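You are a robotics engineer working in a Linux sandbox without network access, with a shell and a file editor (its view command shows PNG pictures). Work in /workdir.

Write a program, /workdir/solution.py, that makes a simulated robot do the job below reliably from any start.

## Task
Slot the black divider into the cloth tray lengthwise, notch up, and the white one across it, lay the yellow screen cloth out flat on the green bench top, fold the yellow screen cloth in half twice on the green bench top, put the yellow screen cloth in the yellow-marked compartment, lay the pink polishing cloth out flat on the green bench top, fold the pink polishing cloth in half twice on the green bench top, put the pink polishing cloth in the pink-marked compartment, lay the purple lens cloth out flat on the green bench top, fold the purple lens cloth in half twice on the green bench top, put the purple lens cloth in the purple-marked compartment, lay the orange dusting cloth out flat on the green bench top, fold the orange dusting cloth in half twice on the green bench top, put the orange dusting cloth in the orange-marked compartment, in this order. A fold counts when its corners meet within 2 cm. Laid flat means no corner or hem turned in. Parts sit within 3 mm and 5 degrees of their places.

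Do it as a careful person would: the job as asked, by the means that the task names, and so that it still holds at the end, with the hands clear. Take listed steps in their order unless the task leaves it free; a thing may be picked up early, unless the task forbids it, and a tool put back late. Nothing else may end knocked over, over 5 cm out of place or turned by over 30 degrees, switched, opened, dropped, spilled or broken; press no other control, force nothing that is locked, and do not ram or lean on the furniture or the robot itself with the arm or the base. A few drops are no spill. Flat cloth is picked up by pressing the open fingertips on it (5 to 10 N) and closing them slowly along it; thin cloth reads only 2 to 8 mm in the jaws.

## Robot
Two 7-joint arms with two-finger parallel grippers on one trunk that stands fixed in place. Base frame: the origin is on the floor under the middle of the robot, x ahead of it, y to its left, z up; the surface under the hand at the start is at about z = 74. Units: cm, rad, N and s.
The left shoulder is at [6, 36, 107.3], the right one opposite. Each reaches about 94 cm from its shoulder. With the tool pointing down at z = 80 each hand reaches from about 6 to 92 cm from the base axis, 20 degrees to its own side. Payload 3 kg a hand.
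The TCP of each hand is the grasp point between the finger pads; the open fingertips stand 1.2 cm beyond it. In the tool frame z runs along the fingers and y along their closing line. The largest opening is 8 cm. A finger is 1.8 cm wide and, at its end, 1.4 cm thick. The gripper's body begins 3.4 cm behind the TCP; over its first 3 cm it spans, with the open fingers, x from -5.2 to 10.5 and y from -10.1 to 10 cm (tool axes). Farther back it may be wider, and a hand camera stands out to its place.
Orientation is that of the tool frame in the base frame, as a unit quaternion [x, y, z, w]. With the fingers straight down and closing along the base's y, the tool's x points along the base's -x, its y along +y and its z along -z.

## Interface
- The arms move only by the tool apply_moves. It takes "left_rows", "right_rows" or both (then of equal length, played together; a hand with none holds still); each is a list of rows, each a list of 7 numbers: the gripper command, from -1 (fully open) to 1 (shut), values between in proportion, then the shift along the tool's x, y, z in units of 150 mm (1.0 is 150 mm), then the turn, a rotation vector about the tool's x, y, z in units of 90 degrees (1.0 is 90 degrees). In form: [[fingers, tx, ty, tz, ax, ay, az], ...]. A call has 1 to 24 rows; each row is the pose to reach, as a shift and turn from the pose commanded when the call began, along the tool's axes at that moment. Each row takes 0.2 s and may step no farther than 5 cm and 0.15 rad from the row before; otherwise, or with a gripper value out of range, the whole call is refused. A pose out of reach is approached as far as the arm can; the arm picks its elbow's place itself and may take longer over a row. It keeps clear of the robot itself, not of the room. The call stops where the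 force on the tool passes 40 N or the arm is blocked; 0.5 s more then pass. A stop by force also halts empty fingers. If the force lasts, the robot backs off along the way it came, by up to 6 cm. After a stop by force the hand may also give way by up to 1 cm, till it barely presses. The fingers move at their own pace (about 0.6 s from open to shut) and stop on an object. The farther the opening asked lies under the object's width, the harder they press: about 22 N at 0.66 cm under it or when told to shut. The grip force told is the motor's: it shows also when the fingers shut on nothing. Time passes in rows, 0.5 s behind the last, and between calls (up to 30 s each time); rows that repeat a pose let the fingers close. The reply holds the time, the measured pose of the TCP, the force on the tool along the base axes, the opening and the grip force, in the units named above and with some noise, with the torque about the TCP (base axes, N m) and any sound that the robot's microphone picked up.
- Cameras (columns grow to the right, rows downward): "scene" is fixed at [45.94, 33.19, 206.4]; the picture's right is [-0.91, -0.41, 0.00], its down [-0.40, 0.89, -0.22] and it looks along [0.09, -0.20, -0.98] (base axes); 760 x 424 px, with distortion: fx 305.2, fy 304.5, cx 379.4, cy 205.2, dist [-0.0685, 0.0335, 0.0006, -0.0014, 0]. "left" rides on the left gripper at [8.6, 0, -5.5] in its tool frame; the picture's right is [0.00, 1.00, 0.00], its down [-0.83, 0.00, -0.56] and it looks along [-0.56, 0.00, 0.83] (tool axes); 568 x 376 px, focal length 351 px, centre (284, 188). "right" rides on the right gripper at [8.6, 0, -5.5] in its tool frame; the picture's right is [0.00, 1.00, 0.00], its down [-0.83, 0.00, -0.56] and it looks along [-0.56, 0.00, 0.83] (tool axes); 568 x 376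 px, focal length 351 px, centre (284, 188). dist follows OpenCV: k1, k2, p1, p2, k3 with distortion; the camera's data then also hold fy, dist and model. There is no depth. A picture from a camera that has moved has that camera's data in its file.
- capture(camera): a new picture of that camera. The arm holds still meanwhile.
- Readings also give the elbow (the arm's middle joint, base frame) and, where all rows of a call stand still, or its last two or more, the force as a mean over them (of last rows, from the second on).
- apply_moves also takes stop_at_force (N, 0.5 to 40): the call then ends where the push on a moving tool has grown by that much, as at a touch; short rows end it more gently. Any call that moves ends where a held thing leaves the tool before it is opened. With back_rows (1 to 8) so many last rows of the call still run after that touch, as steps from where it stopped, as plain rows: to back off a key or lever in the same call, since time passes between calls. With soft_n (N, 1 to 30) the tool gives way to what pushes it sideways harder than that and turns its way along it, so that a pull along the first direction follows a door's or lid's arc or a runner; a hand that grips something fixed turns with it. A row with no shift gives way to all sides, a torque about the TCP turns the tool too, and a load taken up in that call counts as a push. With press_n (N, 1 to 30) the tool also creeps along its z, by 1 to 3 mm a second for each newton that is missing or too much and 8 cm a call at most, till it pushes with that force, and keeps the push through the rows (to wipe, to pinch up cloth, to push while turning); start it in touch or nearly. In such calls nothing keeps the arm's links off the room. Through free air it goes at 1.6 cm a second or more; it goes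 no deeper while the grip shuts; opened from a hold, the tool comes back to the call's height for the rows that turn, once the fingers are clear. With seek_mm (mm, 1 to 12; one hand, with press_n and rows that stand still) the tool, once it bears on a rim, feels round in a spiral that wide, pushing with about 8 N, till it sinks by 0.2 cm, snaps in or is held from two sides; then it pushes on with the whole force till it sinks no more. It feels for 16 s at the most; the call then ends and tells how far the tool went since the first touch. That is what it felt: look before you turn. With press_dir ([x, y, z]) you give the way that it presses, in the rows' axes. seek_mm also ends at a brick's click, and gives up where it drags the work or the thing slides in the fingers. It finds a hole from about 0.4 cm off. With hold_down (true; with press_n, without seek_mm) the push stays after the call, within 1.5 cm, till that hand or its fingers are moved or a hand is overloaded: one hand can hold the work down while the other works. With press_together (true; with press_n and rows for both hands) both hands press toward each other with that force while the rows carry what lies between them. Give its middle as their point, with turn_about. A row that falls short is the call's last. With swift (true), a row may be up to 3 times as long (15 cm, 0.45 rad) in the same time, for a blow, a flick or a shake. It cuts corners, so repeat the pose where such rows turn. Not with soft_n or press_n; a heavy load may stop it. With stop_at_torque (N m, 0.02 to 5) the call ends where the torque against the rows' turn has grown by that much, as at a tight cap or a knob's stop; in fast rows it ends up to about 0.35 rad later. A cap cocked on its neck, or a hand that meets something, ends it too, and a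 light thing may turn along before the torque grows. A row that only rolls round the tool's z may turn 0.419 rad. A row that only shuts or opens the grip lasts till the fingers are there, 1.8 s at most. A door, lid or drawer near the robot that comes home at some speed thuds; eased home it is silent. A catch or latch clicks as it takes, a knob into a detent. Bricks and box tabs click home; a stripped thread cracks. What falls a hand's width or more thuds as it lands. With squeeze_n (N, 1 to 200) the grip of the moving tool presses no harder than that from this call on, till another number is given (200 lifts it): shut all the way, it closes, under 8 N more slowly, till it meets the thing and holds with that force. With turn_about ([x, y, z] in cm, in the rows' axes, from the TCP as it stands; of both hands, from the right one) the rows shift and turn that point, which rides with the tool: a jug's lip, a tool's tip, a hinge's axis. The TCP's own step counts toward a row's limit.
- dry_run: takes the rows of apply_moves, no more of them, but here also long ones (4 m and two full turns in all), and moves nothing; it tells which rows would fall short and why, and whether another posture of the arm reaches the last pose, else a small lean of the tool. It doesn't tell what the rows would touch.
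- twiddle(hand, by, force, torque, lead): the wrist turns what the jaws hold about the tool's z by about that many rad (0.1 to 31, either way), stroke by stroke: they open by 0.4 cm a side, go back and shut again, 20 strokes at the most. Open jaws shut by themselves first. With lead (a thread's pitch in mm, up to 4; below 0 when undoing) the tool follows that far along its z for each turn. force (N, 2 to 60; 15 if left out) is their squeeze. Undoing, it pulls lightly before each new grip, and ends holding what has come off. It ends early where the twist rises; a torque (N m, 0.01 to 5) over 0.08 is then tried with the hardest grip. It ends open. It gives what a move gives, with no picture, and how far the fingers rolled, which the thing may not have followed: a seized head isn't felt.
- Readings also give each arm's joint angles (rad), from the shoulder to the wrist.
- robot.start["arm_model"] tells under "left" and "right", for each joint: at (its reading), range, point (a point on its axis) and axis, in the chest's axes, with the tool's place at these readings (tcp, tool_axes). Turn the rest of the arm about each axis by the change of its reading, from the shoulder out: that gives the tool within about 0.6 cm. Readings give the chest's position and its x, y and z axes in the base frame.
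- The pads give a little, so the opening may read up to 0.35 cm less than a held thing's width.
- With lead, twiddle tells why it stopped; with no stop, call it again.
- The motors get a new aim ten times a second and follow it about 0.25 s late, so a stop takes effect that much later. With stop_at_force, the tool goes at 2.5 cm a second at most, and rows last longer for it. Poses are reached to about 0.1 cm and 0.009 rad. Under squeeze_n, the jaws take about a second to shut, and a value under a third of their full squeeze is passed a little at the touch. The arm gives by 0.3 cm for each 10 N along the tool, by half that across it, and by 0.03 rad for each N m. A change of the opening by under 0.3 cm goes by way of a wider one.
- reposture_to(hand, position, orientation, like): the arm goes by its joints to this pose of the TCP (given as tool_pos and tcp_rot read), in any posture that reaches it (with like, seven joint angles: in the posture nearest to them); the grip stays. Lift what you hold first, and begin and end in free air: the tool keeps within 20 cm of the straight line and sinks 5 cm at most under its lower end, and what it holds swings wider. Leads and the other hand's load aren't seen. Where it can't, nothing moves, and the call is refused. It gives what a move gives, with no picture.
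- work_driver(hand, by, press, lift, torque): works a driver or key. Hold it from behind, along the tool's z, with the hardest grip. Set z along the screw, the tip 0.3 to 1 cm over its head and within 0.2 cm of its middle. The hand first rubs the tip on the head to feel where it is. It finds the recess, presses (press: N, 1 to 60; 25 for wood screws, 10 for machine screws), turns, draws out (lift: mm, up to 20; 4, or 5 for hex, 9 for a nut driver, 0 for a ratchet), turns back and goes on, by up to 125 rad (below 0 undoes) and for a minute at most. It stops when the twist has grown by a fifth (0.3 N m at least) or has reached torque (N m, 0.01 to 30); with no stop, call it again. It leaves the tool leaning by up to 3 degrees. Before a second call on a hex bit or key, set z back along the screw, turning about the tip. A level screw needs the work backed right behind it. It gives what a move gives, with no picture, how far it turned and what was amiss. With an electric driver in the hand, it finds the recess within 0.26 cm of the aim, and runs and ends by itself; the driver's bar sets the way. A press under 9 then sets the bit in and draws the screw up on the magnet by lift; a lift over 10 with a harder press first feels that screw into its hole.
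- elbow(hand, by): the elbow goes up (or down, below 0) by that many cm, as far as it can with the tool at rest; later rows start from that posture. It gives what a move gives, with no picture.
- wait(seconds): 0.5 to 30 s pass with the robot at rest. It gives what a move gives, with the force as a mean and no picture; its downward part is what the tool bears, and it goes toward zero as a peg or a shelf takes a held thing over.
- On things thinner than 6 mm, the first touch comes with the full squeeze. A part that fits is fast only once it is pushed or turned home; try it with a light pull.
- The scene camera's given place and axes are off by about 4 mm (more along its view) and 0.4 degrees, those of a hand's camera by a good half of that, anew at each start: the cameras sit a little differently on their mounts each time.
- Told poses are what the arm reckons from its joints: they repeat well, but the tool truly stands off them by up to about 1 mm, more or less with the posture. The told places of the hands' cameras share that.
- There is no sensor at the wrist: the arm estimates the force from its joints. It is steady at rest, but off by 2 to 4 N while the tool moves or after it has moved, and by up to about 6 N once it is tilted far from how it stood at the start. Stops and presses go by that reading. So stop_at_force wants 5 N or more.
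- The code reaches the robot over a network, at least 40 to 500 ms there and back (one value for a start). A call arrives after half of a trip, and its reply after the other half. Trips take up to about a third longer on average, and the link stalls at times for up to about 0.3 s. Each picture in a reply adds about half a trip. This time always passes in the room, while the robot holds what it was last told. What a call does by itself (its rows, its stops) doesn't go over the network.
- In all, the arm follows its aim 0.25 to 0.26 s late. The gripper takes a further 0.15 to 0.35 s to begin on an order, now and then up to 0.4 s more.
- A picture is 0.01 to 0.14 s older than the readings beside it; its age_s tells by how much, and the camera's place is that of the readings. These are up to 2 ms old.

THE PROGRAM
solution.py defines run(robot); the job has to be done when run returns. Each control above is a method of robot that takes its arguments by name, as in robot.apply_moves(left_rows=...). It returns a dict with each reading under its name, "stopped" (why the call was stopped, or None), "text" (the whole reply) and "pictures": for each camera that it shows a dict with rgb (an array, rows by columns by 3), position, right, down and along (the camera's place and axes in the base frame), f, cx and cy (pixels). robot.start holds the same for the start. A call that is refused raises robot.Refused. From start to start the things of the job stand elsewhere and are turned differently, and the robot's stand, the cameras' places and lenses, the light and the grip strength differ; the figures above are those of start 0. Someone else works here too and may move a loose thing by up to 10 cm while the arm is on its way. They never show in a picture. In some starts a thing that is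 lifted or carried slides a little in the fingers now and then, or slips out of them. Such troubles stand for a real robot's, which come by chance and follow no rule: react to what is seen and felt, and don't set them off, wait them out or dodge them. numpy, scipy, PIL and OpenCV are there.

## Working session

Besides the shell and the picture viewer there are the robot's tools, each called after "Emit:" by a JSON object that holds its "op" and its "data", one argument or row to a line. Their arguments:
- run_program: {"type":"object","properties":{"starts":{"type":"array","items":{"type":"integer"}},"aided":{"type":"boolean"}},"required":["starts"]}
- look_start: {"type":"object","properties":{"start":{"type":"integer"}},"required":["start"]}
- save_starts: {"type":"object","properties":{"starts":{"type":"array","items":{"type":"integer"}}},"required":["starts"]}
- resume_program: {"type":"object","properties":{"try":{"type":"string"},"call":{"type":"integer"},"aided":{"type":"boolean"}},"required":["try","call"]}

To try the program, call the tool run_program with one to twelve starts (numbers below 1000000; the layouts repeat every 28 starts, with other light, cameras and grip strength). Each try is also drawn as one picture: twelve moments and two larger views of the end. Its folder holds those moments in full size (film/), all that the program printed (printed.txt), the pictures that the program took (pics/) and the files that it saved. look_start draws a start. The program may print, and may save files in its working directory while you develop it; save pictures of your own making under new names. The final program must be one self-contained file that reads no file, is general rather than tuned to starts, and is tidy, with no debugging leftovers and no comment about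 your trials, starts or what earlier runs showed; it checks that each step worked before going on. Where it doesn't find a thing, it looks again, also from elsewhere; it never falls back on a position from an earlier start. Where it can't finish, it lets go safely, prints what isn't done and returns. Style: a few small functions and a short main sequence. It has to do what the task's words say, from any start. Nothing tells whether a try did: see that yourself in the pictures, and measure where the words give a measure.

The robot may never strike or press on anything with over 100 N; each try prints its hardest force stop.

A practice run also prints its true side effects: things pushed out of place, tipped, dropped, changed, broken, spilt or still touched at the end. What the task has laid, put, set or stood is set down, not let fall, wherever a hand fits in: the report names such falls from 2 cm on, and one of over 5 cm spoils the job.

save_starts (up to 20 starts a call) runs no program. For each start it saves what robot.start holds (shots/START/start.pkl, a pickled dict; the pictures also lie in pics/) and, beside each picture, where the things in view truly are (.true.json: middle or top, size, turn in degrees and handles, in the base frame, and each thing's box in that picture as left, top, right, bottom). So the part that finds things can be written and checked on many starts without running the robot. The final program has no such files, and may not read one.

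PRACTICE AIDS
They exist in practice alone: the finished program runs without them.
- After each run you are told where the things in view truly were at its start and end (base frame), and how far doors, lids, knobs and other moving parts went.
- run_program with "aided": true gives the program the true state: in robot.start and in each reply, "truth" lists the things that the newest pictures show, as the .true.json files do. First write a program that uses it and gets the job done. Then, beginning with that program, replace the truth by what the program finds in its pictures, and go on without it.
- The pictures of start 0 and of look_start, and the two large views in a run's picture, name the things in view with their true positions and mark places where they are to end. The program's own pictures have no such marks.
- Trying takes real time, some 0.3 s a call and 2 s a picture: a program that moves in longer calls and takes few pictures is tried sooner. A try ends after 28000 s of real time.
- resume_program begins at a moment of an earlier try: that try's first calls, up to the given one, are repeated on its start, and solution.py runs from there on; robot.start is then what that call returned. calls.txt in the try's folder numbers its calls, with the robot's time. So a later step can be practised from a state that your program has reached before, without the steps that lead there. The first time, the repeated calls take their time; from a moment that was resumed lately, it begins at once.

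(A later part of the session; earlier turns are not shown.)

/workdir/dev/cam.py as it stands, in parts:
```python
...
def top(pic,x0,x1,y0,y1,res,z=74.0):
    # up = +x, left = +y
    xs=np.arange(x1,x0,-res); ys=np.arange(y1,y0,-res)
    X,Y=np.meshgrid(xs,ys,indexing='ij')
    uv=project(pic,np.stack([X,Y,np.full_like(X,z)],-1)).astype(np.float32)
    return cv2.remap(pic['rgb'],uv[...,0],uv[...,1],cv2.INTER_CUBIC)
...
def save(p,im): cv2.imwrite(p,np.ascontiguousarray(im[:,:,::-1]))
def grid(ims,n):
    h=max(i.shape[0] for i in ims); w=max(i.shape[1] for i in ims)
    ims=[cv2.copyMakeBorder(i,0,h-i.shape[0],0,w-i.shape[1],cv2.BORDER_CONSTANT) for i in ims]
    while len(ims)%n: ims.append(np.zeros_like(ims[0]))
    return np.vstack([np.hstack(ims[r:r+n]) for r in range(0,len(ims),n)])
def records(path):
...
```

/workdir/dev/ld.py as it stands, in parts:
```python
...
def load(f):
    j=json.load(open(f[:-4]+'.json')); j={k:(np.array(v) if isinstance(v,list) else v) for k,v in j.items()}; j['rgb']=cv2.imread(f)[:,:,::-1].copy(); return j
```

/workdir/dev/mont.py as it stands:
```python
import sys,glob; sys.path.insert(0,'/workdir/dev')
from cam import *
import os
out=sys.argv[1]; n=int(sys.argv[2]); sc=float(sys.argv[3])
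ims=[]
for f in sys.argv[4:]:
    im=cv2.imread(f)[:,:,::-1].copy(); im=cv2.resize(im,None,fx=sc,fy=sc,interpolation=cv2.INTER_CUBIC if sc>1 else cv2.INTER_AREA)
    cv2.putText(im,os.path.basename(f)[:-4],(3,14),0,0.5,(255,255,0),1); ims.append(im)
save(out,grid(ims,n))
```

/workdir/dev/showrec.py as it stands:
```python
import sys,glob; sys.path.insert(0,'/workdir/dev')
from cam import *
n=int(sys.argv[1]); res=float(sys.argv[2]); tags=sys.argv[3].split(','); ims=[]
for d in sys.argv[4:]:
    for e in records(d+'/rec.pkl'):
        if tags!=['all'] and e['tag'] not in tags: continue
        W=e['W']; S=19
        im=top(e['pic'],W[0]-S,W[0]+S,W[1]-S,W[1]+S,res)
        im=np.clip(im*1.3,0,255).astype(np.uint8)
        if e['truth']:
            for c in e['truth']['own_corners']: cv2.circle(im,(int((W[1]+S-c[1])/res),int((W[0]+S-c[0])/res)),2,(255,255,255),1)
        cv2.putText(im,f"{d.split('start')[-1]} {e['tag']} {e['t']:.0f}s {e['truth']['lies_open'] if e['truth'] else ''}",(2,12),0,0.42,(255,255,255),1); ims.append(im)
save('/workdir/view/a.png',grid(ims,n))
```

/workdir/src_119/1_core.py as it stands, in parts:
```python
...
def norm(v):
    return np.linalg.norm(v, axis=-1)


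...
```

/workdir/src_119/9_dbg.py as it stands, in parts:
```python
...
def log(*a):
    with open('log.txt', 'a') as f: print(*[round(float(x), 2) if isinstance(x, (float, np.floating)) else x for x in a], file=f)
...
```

```bash
cd /workdir && for s in 156 157 158 159 160 167; do grep -B1 "rel land" runs/120_start$s/log.txt | head -1;  grep -B2 "rel scooped" runs/120_start$s/log.txt | head -1; done; ls runs/120_start158/x_*; F=""; for s in 156 157 158 159 160 167; do F="$F $(ls runs/120_start$s/x_*rscoop.png | tail -1) $(ls runs/120_start$s/x_*raim.png) $(ls runs/120_start$s/x_*rland.png) $(ls runs/120_start$s/x_*ropen.png | tail -1) $(ls runs/120_start$s/x_*rwiped.png | tail -1)"; done; python3 dev/mont.py view/a.png 5 1 $F
```

```text
   grips 0.2 21.8 [-11.    1.    3.5] 0.25 35.3 [ 0.5 -0.1  0.1]
   beyond -0.28
   grips 0.32 22.3 [-10.2   1.7   5. ] 0.27 27.5 [ 0.6  0.1 -0.7]
   beyond -0.16
   grips 0.26 34.2 [-10.    1.7   5.1] 0.23 29.5 [ 0.5 -0.1  0.5]
   beyond -0.08
   grips 0.19 33.8 [-10.    3.6   5.5] 0.19 42.5 [ 0.6 -0.  -0.6]
   beyond -2.37
   grips 0.2 18.8 [-10.2   1.5   4.5] 0.23 21.2 [ 0.2 -0.  -0. ]
   beyond -0.21
   grips 0.26 23.8 [-9.2  1.5  4.6] 0.26 24.1 [ 0.6 -0.   0.3]
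   beyond -0.37
runs/120_start158/x_01rscoop.png
runs/120_start158/x_02lscoop.png
runs/120_start158/x_03raim.png
runs/120_start158/x_04rland.png
runs/120_start158/x_05lland.png
runs/120_start158/x_06ropen.png
runs/120_start158/x_07rwiped.png
runs/120_start158/x_08rtips.png
runs/120_start158/x_09rtips.png
runs/120_start158/x_10rdrape.png
runs/120_start158/x_11rdrape.png
```

View /workdir/view/a.png

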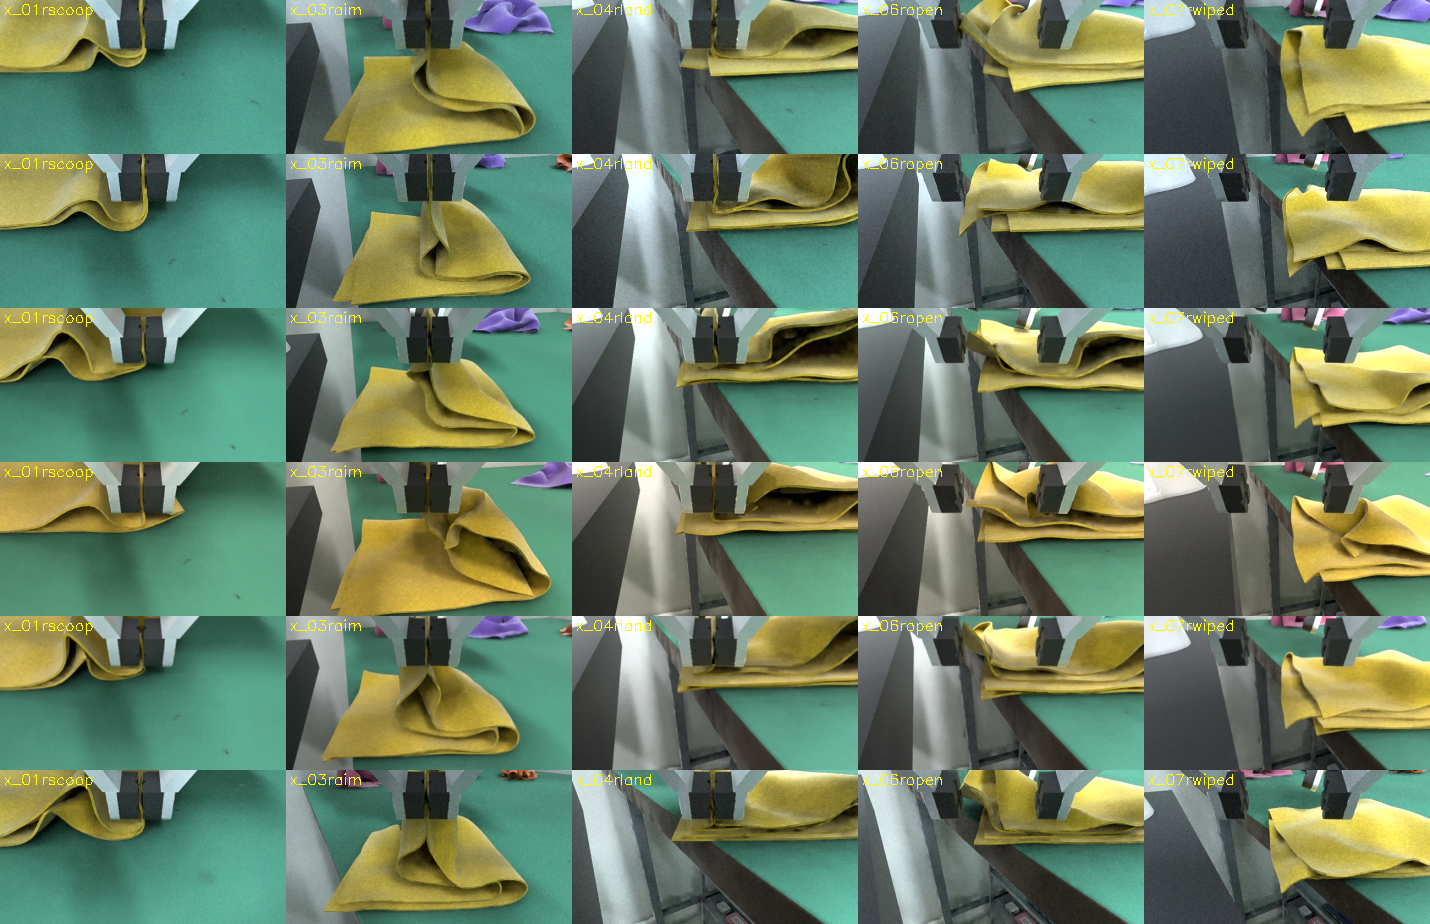

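```bash
cd /workdir && for d in runs/111_* runs/112_* runs/110_start138 runs/110_start139 runs/109_*; do echo "== $d"; grep -E "rel |tips|up " $d/log.txt | tail -8; done; for d in runs/108_*; do if grep -q "rel land" $d/log.txt; then echo "== $d"; grep -E "rel (strip|scooped|land|folded|laid)" $d/log.txt | tail -4; fi; done; F=""; for d in runs/117_start32 runs/118_start32 runs/114_start32; do F="$F $(ls $d/x_*rscoop.png | tail -1) $(ls $d/x_*raim.png) $(ls $d/x_*rland.png) $(ls $d/x_*ropen.png | tail -1) $(ls $d/x_*rwiped.png | tail -1)"; done; for s in 132 136 138 139 140; do F="$F $(ls runs/110_start$s/x_*rscoop.png | tail -1)"; done; python3 dev/mont.py view/a.png 5 1 $F
```

```text
== runs/111_start32
   rel strip [[-0.6, -0.1, 0.1], [-0.2, -0.1, 0.4], [-25.3, 0.0, 0.9], [-25.8, 0.6, 0.1]] 25.7
   rel scooped [[-4.5, 0.2, 2.2], [-4.6, 0.1, 2.8], [-25.3, 0.2, 0.9], [-25.8, 0.6, 0.1]] 21.4
   rel land [[2.4, 0.4, 2.0], [2.3, 0.1, 2.5], [1.0, 0.3, 0.6], [0.6, 0.7, 0.1]] 3.0
   rel opened [[2.0, -0.9, 1.0], [0.1, 0.4, 2.2], [0.8, 0.5, 0.3], [0.6, 0.7, 0.1]] 2.6
   rel wiped [[1.7, -0.8, 0.6], [-0.5, 0.5, 1.0], [0.7, 0.4, 0.3], [0.6, 0.7, 0.1]] 2.6
   rel folded [[1.6, -0.9, 0.7], [-0.5, 0.5, 0.9], [0.7, 0.4, 0.3], [0.6, 0.7, 0.1]] 2.6
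== runs/112_start32
   rel at [[25.2, 0.1, 0.1], [25.6, 0.0, 0.4], [0.5, 0.2, 0.9], [-0.0, 0.8, 0.1]] 25.7
   rel at [[25.5, -1.3, 0.1], [29.5, 3.4, 0.3], [0.4, 0.9, 0.3], [5.6, 0.6, 0.1]] 29.2
   rel at [[21.9, -1.6, 0.1], [26.3, 3.9, 0.3], [-3.1, 1.0, 0.2], [2.5, 0.6, 0.1]] 29.6
   rel at [[18.0, -1.9, 0.1], [23.2, 5.0, 0.3], [-0.5, 0.8, 0.1], [-4.1, 2.2, -4.4]] 27.8
== runs/110_start138
   rel strip [[-0.1, 0.3, 0.1], [-0.2, 0.0, 0.3], [-25.3, -0.1, 0.4], [-25.5, 0.1, 0.1]] 25.4
   rel scooped [[-4.5, 0.6, 2.0], [-4.5, 0.3, 2.3], [-25.3, -0.1, 0.4], [-25.5, 0.1, 0.1]] 21.1
   rel land [[1.5, 0.8, 2.0], [1.4, 0.4, 2.3], [0.4, -0.1, 0.8], [0.0, -0.0, 0.1]] 2.6
   rel folded [[1.2, 0.2, 1.0], [-0.0, 0.2, 0.7], [0.7, -0.3, 0.2], [0.4, -0.2, 0.1]] 1.2
== runs/110_start139
   rel strip [[0.1, 0.4, 0.1], [0.1, 0.3, 0.3], [-25.2, 0.4, 0.2], [-25.2, 0.8, 0.1]] 25.3
   rel scooped [[-4.5, 0.8, 1.7], [-4.6, 0.5, 2.4], [-25.2, 0.5, 0.3], [-25.2, 0.8, 0.1]] 20.8
   rel land [[2.1, 1.3, 1.9], [1.9, 0.8, 2.5], [0.8, 0.7, 1.0], [0.4, 0.9, 0.2]] 2.8
   rel folded [[1.3, 0.8, 0.7], [0.3, 0.6, 0.6], [0.6, 0.6, 0.2], [0.5, 0.9, 0.1]] 1.0
== runs/109_start32
   rel land [[2.0, 0.5, 2.3], [1.9, 0.2, 2.4], [0.9, 0.2, 0.2], [0.5, 0.5, 0.1]] 2.7
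   rel folded [[1.5, -0.1, 0.9], [0.0, 0.2, 0.6], [1.0, -0.2, 0.1], [0.6, 0.1, 0.1]] 1.5
   rel pushed [[1.0, -1.2, 0.8], [0.3, 0.1, 0.7], [0.6, -0.9, 0.2], [0.8, -0.6, 0.1]] 1.5
    tips 0.57 [[0.7, -0.1, -1.5], [-0.6, -0.0, -1.0], [0.3, 0.1, -0.2], [0.5, 0.1, 0.2]]
    up 0.52 [[0.8, -0.0, -1.4], [-0.6, 0.0, -1.0], [0.3, 0.1, -0.3], [0.5, 0.1, 0.2]]
   rel drape [[4.0, 1.0, 4.1], [4.1, -0.4, 3.6], [4.3, 0.4, 3.1], [4.4, 0.3, 2.5]] 1.8
   rel let go [[6.6, 1.0, 2.0], [6.8, -0.2, 1.9], [6.5, 0.6, 1.1], [6.3, 0.3, 0.5]] 1.7
   rel stowed [[6.9, 1.0, 1.5], [7.0, -0.2, 1.4], [6.6, 0.5, 0.8], [6.3, 0.3, 0.5]] 1.4
== runs/108_start128
   rel strip [[-0.7, -0.5, 0.1], [-1.1, -0.5, 0.2], [-24.9, 0.6, 0.7], [-24.4, 0.3, 0.1]] 24.3
   rel scooped [[-4.8, 0.2, 0.6], [-4.9, -0.8, 2.4], [-24.9, 0.6, 0.7], [-24.4, 0.3, 0.1]] 20.2
   rel land [[1.7, 1.0, 0.6], [1.5, -0.4, 1.7], [-0.4, 0.8, 0.3], [0.2, 0.6, 0.1]] 2.6
   rel laid [[1.1, 0.5, 1.4], [0.4, 0.1, 0.4], [-0.0, 1.5, 0.2], [0.6, 1.3, 0.1]] 1.9
== runs/108_start129
   rel strip [[-0.9, -0.5, 0.1], [-1.3, -0.5, 0.3], [-25.2, -0.3, 0.3], [-24.5, 2.0, 0.3]] 24.3
   rel scooped [[-4.7, 0.1, 0.4], [-4.9, -0.5, 1.8], [-25.2, -0.3, 0.2], [-24.5, 2.0, 0.3]] 20.5
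   rel land [[2.3, 1.3, 0.3], [2.0, 0.4, 1.3], [1.2, -0.4, 0.3], [1.5, 0.6, 0.0]] 2.0
   rel laid [[0.5, 0.7, 0.9], [1.1, 0.7, 0.1], [2.5, -0.6, 0.3], [2.8, 0.6, 0.1]] 2.5
== runs/108_start145
   rel strip [[-1.3, -0.5, 0.1], [-1.2, -0.3, 0.2], [-24.6, 0.7, 1.0], [-24.8, 0.5, 0.6]] 23.6
   rel scooped [[-4.9, 0.8, 2.5], [-5.0, 0.3, 2.5], [-24.7, 0.7, 1.0], [-24.8, 0.5, 0.6]] 20.0
   rel land [[1.9, 0.5, 2.2], [1.7, 0.1, 2.1], [1.0, 0.1, 0.5], [0.9, 0.2, 0.2]] 2.3
   rel laid [[0.8, 0.2, 1.4], [0.1, 0.3, 0.7], [1.0, -0.0, 0.3], [1.0, 0.1, 0.1]] 1.3
== runs/108_start148
   rel strip [[-0.4, 0.1, 0.1], [-0.3, 0.0, 0.3], [-24.5, -0.0, 1.9], [-24.7, 1.3, 1.2]] 24.5
   rel scooped [[-4.8, 0.6, 2.4], [-4.8, 0.2, 2.4], [-24.5, -0.0, 1.9], [-24.7, 1.3, 1.2]] 19.9
   rel land [[0.6, 1.4, 2.0], [0.5, 1.0, 1.9], [0.4, -0.2, 0.6], [0.4, 0.8, 0.2]] 2.1
   rel laid [[0.8, 0.8, 1.2], [-0.8, 2.0, 1.6], [1.8, -0.8, 0.7], [1.8, 0.1, 0.3]] 3.9
== runs/108_start151
   rel strip [[-1.4, -0.6, 0.1], [-1.4, -0.4, 0.8], [-24.9, 0.7, 1.1], [-24.4, -0.4, 1.1]] 23.6
   rel scooped [[-4.9, 0.4, 2.5], [-4.9, -0.1, 2.8], [-24.9, 0.7, 1.1], [-24.4, -0.4, 1.1]] 20.1
   rel land [[1.8, -0.1, 2.3], [1.8, -0.7, 2.4], [0.5, 0.3, 0.5], [0.7, -0.5, 0.1]] 2.6
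   rel laid [[0.6, -0.2, 0.8], [0.2, -0.1, 0.6], [0.8, 0.6, 0.3], [1.1, -0.1, 0.1]] 1.0
```

View /workdir/view/a.png

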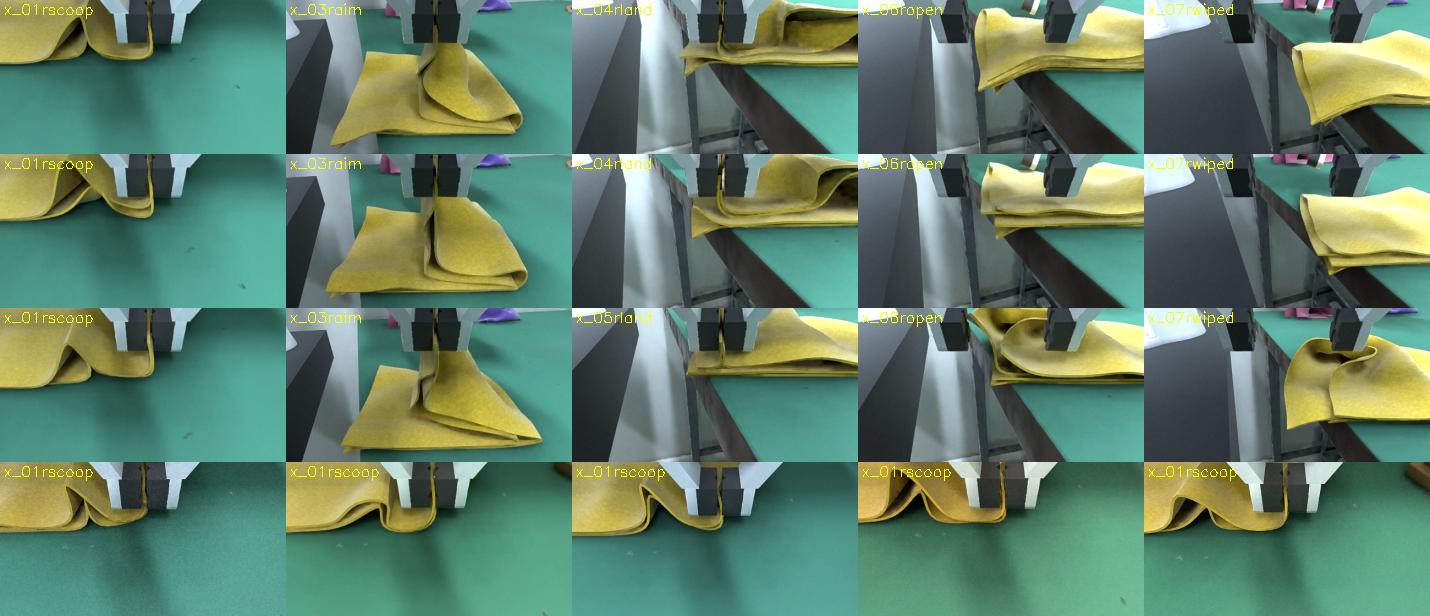

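```bash
cd /workdir && for s in 152 154 163; do echo "== $s"; tail -9 runs/120_start$s/log.txt | cut -c1-200; done; echo == 155; grep -vE "elbow|edge|notch|aim turn| F " runs/120_start155/log.txt | tail -52 | cut -c1-170; python3 dev/showrec.py 8 0.22 lay runs/120_start152 runs/120_start155 runs/120_start163 runs/120_start160
```

```text
== 152
   F [-1.7, 0.2, -1.1] [0.5, -0.6, 3.0]
   elbow 247.4 2.4 left [-0.113, 0.105, 0.895] [0.656, 0.066, 0.093] 0.07 None
   elbow 249.8 2.0 right [-0.354, -0.389, 0.625] [0.251, -0.321, -0.014] 0.09 None
   edge 23.31
 survey yellow lay t 251.8 area 236 (0.4, 77.0) [ 9.2 13.4 15.5 22.5 22.6 33.7]
  hem flaw 7.2 [51.22 16.73] [52.09 -5.09]
   pinch 268.5 0 [75.63] [(4.6, 0.0)]
   grips 0.0 25.0 [-5.2 -4.  32.8]
MISHAP 271.2 ('yellow',) the cloth is not in the fingers
== 154
  tray [ 45.03 -26.25] -0.13
    down 185.9 [ 45.03 -24.05  76.59] F [-1.7 -1.9  2.8] ([45.1, -26.1, 76.1], -90.0, 0) [45.1, -26.0]
    pressed True -0.05 191.5 [ 45.09 -24.04  78.95] F [ 0.2 -0.6  0.4] ([45.1, -26.0, 76.1], -90.0, 0) [45.1, -26.0]
DONE white 193.3
   elbow 197.2 1.5 left [0.195, 0.01, -0.244] [0.195, 0.012, -0.244] 0.02 None
  hem flaw 16.8 [38.25 38.61] [36.51 21.01]
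   pinch 211.5 0 [76.3] [(-0.2, 0.0)]
   grips 0.0 18.6 [ 3.8 -1.4 32.8]
MISHAP 214.4 ('yellow',) the cloth is not in the fingers
== 163
   iron 548.7 {'left': (74.12, [-1.3, -1.1, 2.3]), 'right': (74.13, [2.7, 0.9, 2.0])} None
   elbow 553.3 2.1 left [-0.942, -0.773, 1.285] [-0.101, -0.171, 0.658] 0.03 None
   elbow 555.4 1.5 right [0.065, -0.241, 0.422] [0.463, -0.22, 0.014] 0.04 None
   edge 23.05
 survey yellow lay t 556.9 area 621 (1.0, 74.7) [24.9 25.  25.  25.1 35.  35.7]
  shape [24.88 24.84 25.09 24.9 ] blunt 0.36 ragged 0.29
   pinch 577.0 0.07 [75.46, 75.44] [(9.3, 0.0), (2.5, 0.25)]
   grips 0.0 22.0 [  5.9 -11.5   3.4] 0.25 28.2 [ 2.9 -9.9  3.8]
MISHAP 578.8 ('yellow',) the cloth is not in the fingers
== 155
 survey yellow lay t 267.6 area 232 (0.41, 76.4) [ 3.5 13.4 16.5 19.2 22.5 32.6]
  hem flaw 5.3 [40.98 29.75] [53.32 11.22]
   pinch 283.9 0 [75.58] [(5.2, 0.22)]
   grips 0.22 29.1 [-5.   3.1  1.7]
  hang left t 305.3 low -23.9 margin 0.5
   grips 0.0 22.4 [0.6 1.  2.9]
  hang left t 334.4 low -23.9 margin 0.3
   grips 0.0 21.5 [0.3 1.1 3. ]
  hang left t 362.2 low -23.9 margin 0.34
   grips 0.0 22.7 [0.5 1.  3.1]
  hang left t 391.4 low -23.9 margin 0.4
   grips 0.28 5.9 [ 1.5 -0.  -0.3]
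   grips 0.28 5.8 [ 1.4  0.  -0.3]
  hang right t 431.5 low -29.9 margin 0.59
   grips 0.2 29.1 [ 5.1 -0.7  4.5]
   grips 0.2 29.1 [5.1 0.  4.9] 0.27 6.0 [ 1.3  0.1 -0.3]
   corners hanging [[64.2, 14.0, 92.0], [67.6, 24.6, 98.0], [61.8, 4.5, 84.0], [57.6, -5.8, 103.4]]
 survey yellow lay t 457.9 area 286 (0.48, 78.3) [ 9.7 13.8 18.7 21.9 22.4 24.4]
  hem flaw 7.2 [45.58 28.63] [56.42  6.73]
   scoop 474.0 {'left': (74.02, 0.18), 'right': (74.03, 0.24)}
   grips 0.18 29.1 [-3.9 -0.6  2.2] 0.24 25.5 [0.7 0.  0.1]
   taut 22.58 25.94 [1.4, -3.6, 0.4] [-1.2, 3.6, 2.5] 
   grips 0.18 29.8 [-1.7 -1.   3.9] 0.24 25.5 [ 0.7 -0.   0.1]
   corners hanging [[62.9, 16.4, 88.5], [62.0, 22.4, 99.4], [63.1, -1.4, 103.1], [60.5, 6.5, 81.4]]
 survey yellow lay t 497.6 area 406 (0.66, 76.7) [11.7 12.7 22.1 23.7 24.2 24.4]
  hem flaw 8.9 [50.85 21.97] [55.54  6.01]
   scoop 513.4 {'left': (74.11, 0.2), 'right': (74.03, 0.0)}
   scoop 524.2 {'right': (74.04, 0.0)}
   grips 0.2 29.6 [-4.8 -0.4  2.4] 0.0 22.4 [-1.2 -4.4  2.1]
 survey yellow lay t 531.1 area 372 (0.61, 76.6) [ 9.9 12.2 21.9 22.8 23.7 24.3]
  hem flaw 9.2 [50.19 22.67] [55.64  7.5 ]
   pinch 547.9 0 [75.45] [(4.1, 0.21)]
   grips 0.21 29.1 [-6.6 -1.1  7.4]
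  hang left t 567.6 low -20.9 margin 0.3
   grips 0.0 22.7 [ 2.1 -0.4  1.1]
  hang left t 597.8 low -21.2 margin 0.31
   grips 0.2 28.9 [ 1.3 -2.6  2.9]
   grips 0.2 28.8 [2.  0.9 4. ]
  hang right t 632.3 low -28.4 margin 0.4
   grips 0.9 26.4 [ 1.7 -0.2 -0.2]
   grips 0.92 26.3 [ 1.7 -0.3 -0.3]
  hang left t 659.6 low -32.0 margin 0.3
   grips 0.2 29.2 [ 5.1 -1.2  5.4]
   grips 0.28 7.5 [ 2.   0.5 -1. ] 0.2 29.7 [ 4.1 -2.   5.8]
   corners hanging [[62.4, 14.6, 94.2], [69.3, 3.8, 97.3], [59.7, 21.9, 85.4], [57.6, 35.1, 104.2]]
 survey yellow lay t 684.7 area 270 (0.46, 76.7) [11.5 13.1 15.4 20.6 21.3 32.3]
  hem flaw 6.5 [51.85 19.48] [53.01 -1.26]
   scoop 699.8 {'left': (74.11, 0.2), 'right': (74.03, 0.0)}
   scoop 710.9 {'right': (74.02, 0.0)}
   grips 0.2 14.1 [1.2 0.1 0.1] 0.0 23.0 [-0.3 -3.7  2.3]
 survey yellow lay t 719.1 area 279 (0.47, 77.6) [10.7 12.8 15.9 19.8 20.9 31.2]
MISHAP 719.1 ('yellow',) the cloth does not lie flat
```

View /workdir/view/a.png

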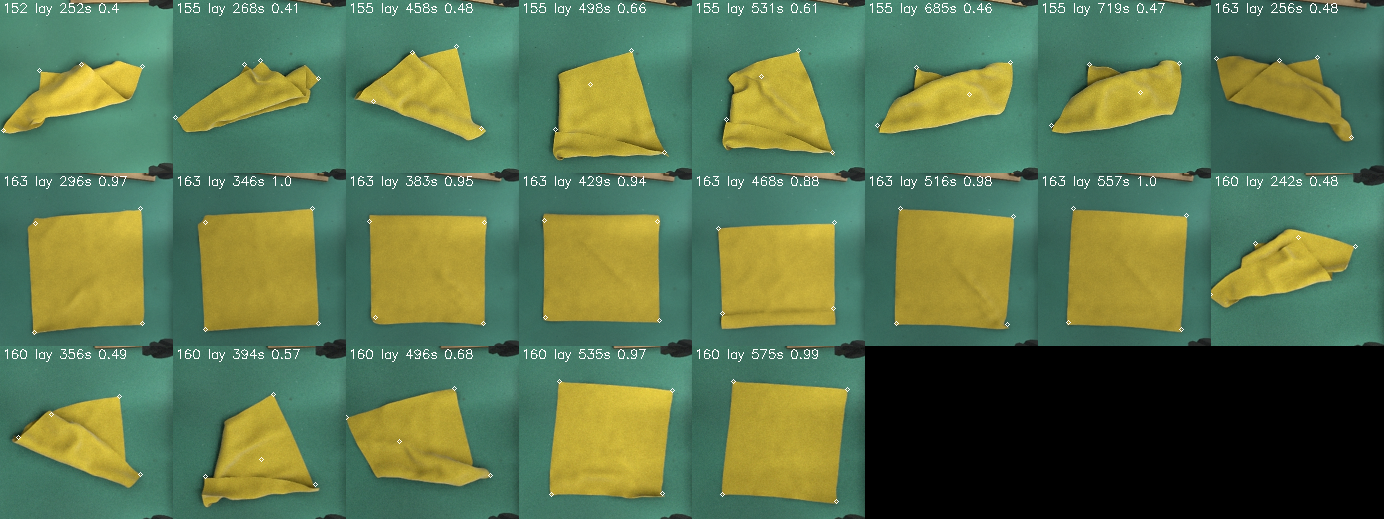

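```bash
cd /workdir && cat dev/ld.py && cat > dev/hemstat.py <<'EOF'
import glob,re,pickle,numpy as np
rows=[]
for d in sorted(glob.glob('runs/098_*')+glob.glob('runs/108_*')+glob.glob('runs/110_*')+glob.glob('runs/12[0-9]_*')):
    try: f=open(d+'/rec.pkl','rb')
    except: continue
    recs={}
    while True:
        try: r=pickle.load(f)
        except EOFError: break
        recs[round(r['t'],1)]=r
    L=open(d+'/log.txt').read().split('\n'); cur=None
    for i,l in enumerate(L):
        m=re.match(r' survey \w+ lay t ([\d.]+) area (\d+)',l)
        if m: cur=(float(m[1]),int(m[2]))
        m=re.match(r'  hem flaw ([\d.]+) \[(.*?)\] \[(.*?)\]',l)
        if m and cur and recs.get(cur[0]) and recs[cur[0]]['truth']:
            c=np.array(recs[cur[0]]['truth']['own_corners'])[:,:2]
            e=[np.linalg.norm(c-np.array(x.split(),float),axis=1).min() for x in (m[2],m[3])]
            nxt=next((x for x in L[i:] if x.startswith(' survey')),'')
            how='hem' if 'scoop' in L[i+1] else 'air'
            n=re.search(r'area (\d+)',nxt)
            rows.append((float(m[1]),cur[1],round(e[0],1),round(e[1],1),how,n and int(n[1]),d[5:].replace('start','')))
            cur=None
for r in sorted(rows):
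    if r[1]<520: print(*r)
EOF
python3 dev/hemstat.py | column -c 200
```

```text
import sys,json,glob,cv2,numpy as np,os,pickle
sys.path.insert(0,'/workdir/dev'); os.chdir('/tmp'); exec(open('/workdir/solution.py').read()); os.chdir('/workdir'); log=lambda *a:0
def load(f):
    j=json.load(open(f[:-4]+'.json')); j={k:(np.array(v) if isinstance(v,list) else v) for k,v in j.items()}; j['rgb']=cv2.imread(f)[:,:,::-1].copy(); return jbash: column: command not found
Exception ignored on flushing sys.stdout:
BrokenPipeError: [Errno 32] Broken pipe
```

```bash
cd /workdir && python3 dev/hemstat.py | paste - - - -; cat dev/showrec.py
```

```text
0.7 383 0.1 0.4 hem 372 110_135	0.8 406 0.2 0.2 hem 607 098_120	0.9 367 0.4 0.6 hem 597 108_124	0.9 494 0.3 0.4 hem 605 108_126
1.0 511 0.2 0.2 air 273 098_114	1.2 324 0.2 0.4 hem 621 098_116	1.2 495 0.2 0.2 hem 624 120_158	1.8 382 0.2 0.2 hem 615 098_113
1.9 286 0.4 0.3 hem 274 098_118	1.9 298 0.4 0.4 hem 617 108_148	1.9 377 0.2 0.3 hem 590 098_121	2.1 372 0.3 0.2 hem 385 110_135
2.2 315 0.2 0.2 air 328 098_112	2.2 416 0.1 0.3 hem 590 120_160	2.4 262 0.2 0.2 hem 588 098_112	2.6 288 4.9 0.5 hem 547 110_141
2.7 380 1.7 0.4 hem 587 108_130	2.9 304 0.2 0.3 hem 611 108_128	3.2 329 0.1 0.3 hem 614 110_138	3.3 297 0.3 0.3 hem 620 110_140
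3.3 361 0.1 1.0 hem 596 098_119	3.4 328 2.1 0.2 hem 536 098_112	4.0 385 0.0 0.2 hem 612 110_135	4.1 306 0.3 0.2 hem 573 098_115
4.1 311 0.3 0.5 hem 304 108_128	4.1 326 0.3 0.3 hem 615 098_116	4.2 253 0.4 0.3 hem 629 098_121	4.2 413 0.0 2.6 hem 603 108_151
4.3 297 0.8 0.4 hem 532 098_119	4.3 304 0.4 0.1 hem 281 110_133	4.4 275 0.4 0.1 hem 579 108_145	4.4 293 0.2 0.3 hem 600 120_167
4.4 349 3.6 0.5 hem 523 110_132	4.7 258 0.3 0.2 hem 590 098_122	4.8 293 0.2 0.3 hem 302 110_133	4.9 286 0.4 0.1 hem 607 098_115
4.9 351 3.4 0.4 hem 494 108_126	5.2 228 0.5 0.4 air 275 108_145	5.2 295 0.1 0.4 hem 615 120_156	5.2 353 0.1 2.9 hem 511 098_114
5.3 232 0.5 0.5 air 286 120_155	5.3 316 0.3 2.7 hem 322 108_131	5.4 288 2.2 0.5 hem 263 110_143	5.4 326 0.7 0.3 hem None 098_120
5.4 333 0.3 0.3 hem 552 098_122	5.6 338 0.1 0.6 hem 609 120_157	5.7 274 0.6 0.5 hem 589 098_118	5.7 313 1.6 0.3 air 283 098_113
5.8 397 3.2 0.3 hem 523 110_139	5.8 404 0.1 2.3 hem 633 120_159	6.4 316 0.5 0.3 hem 591 108_129	6.5 270 0.4 0.3 hem 279 120_155
6.5 279 0.5 0.6 hem 571 108_127	6.6 273 0.2 0.3 hem 620 098_114	6.6 280 0.2 0.4 hem 604 120_163	6.8 268 0.7 0.2 hem 315 108_131
6.8 311 0.1 0.3 hem 577 098_113	7.1 281 0.3 0.5 hem 610 110_136	7.2 236 0.5 0.4 air None 120_152	7.2 275 0.7 0.2 hem None 098_114
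7.2 286 4.0 0.3 hem 406 120_155	7.5 281 1.1 5.6 hem 495 120_158	7.5 294 1.1 0.4 hem 347 120_160	7.5 305 2.9 0.1 hem 587 098_118
7.8 236 0.1 0.5 air 413 108_151	7.8 283 0.2 1.5 hem 591 098_113	8.1 271 10.4 7.3 hem 275 098_114	8.2 295 0.4 0.1 hem 268 108_131
8.3 263 1.3 0.6 hem 377 110_143	8.6 281 1.4 6.3 hem 293 110_133	8.6 335 0.3 2.0 hem 587 098_112	8.6 362 0.5 0.2 hem 546 098_118
8.7 367 0.2 4.4 hem 529 098_119	8.9 218 2.8 0.6 air 380 108_130	8.9 406 7.4 0.4 hem 372 120_155	9.0 239 0.2 0.5 air 406 098_120
9.1 377 5.1 0.5 air 269 110_143	9.2 372 7.2 0.3 air 270 120_155	9.7 272 0.3 0.4 air 353 098_114	9.8 293 0.4 4.3 air 297 098_119
10.8 283 0.3 0.6 air 294 120_160	10.8 320 3.1 0.4 air None 098_113	11.9 347 0.2 0.8 air 416 120_160	12.5 284 0.1 0.4 air 288 110_143
12.8 302 3.4 0.3 air 304 110_133	22.4 415 0.6 0.2 air 305 098_118	25.3 318 0.2 0.4 air 367 108_124	26.6 378 0.2 0.8 air 326 098_120
28.0 322 0.2 0.2 air 295 108_131	28.4 359 0.2 1.2 air 288 110_141	29.6 363 0.3 0.5 air 351 108_126	30.1 291 0.2 0.4 air 329 110_138
34.2 313 0.3 0.6 air 349 110_132			
import sys,glob; sys.path.insert(0,'/workdir/dev')
from cam import *
n=int(sys.argv[1]); res=float(sys.argv[2]); tags=sys.argv[3].split(','); ims=[]
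for d in sys.argv[4:]:
    for e in records(d+'/rec.pkl'):
        if tags!=['all'] and e['tag'] not in tags: continue
        W=e['W']; S=19
        im=top(e['pic'],W[0]-S,W[0]+S,W[1]-S,W[1]+S,res)
        im=np.clip(im*1.3,0,255).astype(np.uint8)
        if e['truth']:
            for c in e['truth']['own_corners']: cv2.circle(im,(int((W[1]+S-c[1])/res),int((W[0]+S-c[0])/res)),2,(255,255,255),1)
        cv2.putText(im,f"{d.split('start')[-1]} {e['tag']} {e['t']:.0f}s {e['truth']['lies_open'] if e['truth'] else ''}",(2,12),0,0.42,(255,255,255),1); ims.append(im)
save('/workdir/view/a.png',grid(ims,n))
```

```bash
cd /workdir && cat > dev/zoomrec.py <<'EOF'
import sys,glob; sys.path.insert(0,'/workdir/dev')
from cam import *
# usage: zoomrec ncols res 'f2:0,f2:1,in:0' dirs  (n-th record of a tag within each attempt)
n=int(sys.argv[1]); res=float(sys.argv[2]); tags=sys.argv[3].split(','); ims=[]
for d in sys.argv[4:]:
    last=None;k=0
    for e in records(d+'/rec.pkl'):
        k=k+1 if e['tag']==last else 0; last=e['tag']
        if f"{last}:{k}" not in tags: continue
        W=e['W']; S=10.5 if last!='f1' else 16
        r=res*S/10.5
        im=top(e['pic'],W[0]-S,W[0]+S,W[1]-S,W[1]+S,r); im=cv2.resize(im,(int(21/res),)*2)
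        im=im.astype(np.float32); im=im+1.5*(im-cv2.GaussianBlur(im,(0,0),4))
        im=np.clip(im*1.2,0,255).astype(np.uint8)
        if e['truth']:
            for c in e['truth']['own_corners']: cv2.circle(im,(int((W[1]+S-c[1])/r),int((W[0]+S-c[0])/r)),2,(255,255,255),1)
        cv2.putText(im,f"{d.split('start')[-1]} {e['tag']} {e['t']:.0f}s",(2,12),0,0.42,(255,255,255),1); ims.append(im)
save('/workdir/view/a.png',grid(ims,n))
EOF
python3 dev/zoomrec.py 8 0.1 f2:0,f2:1 runs/120_start15[678] runs/120_start160 runs/120_start167 runs/117_start32 runs/118_start32 runs/114_start32
```

```text
(no output)
```

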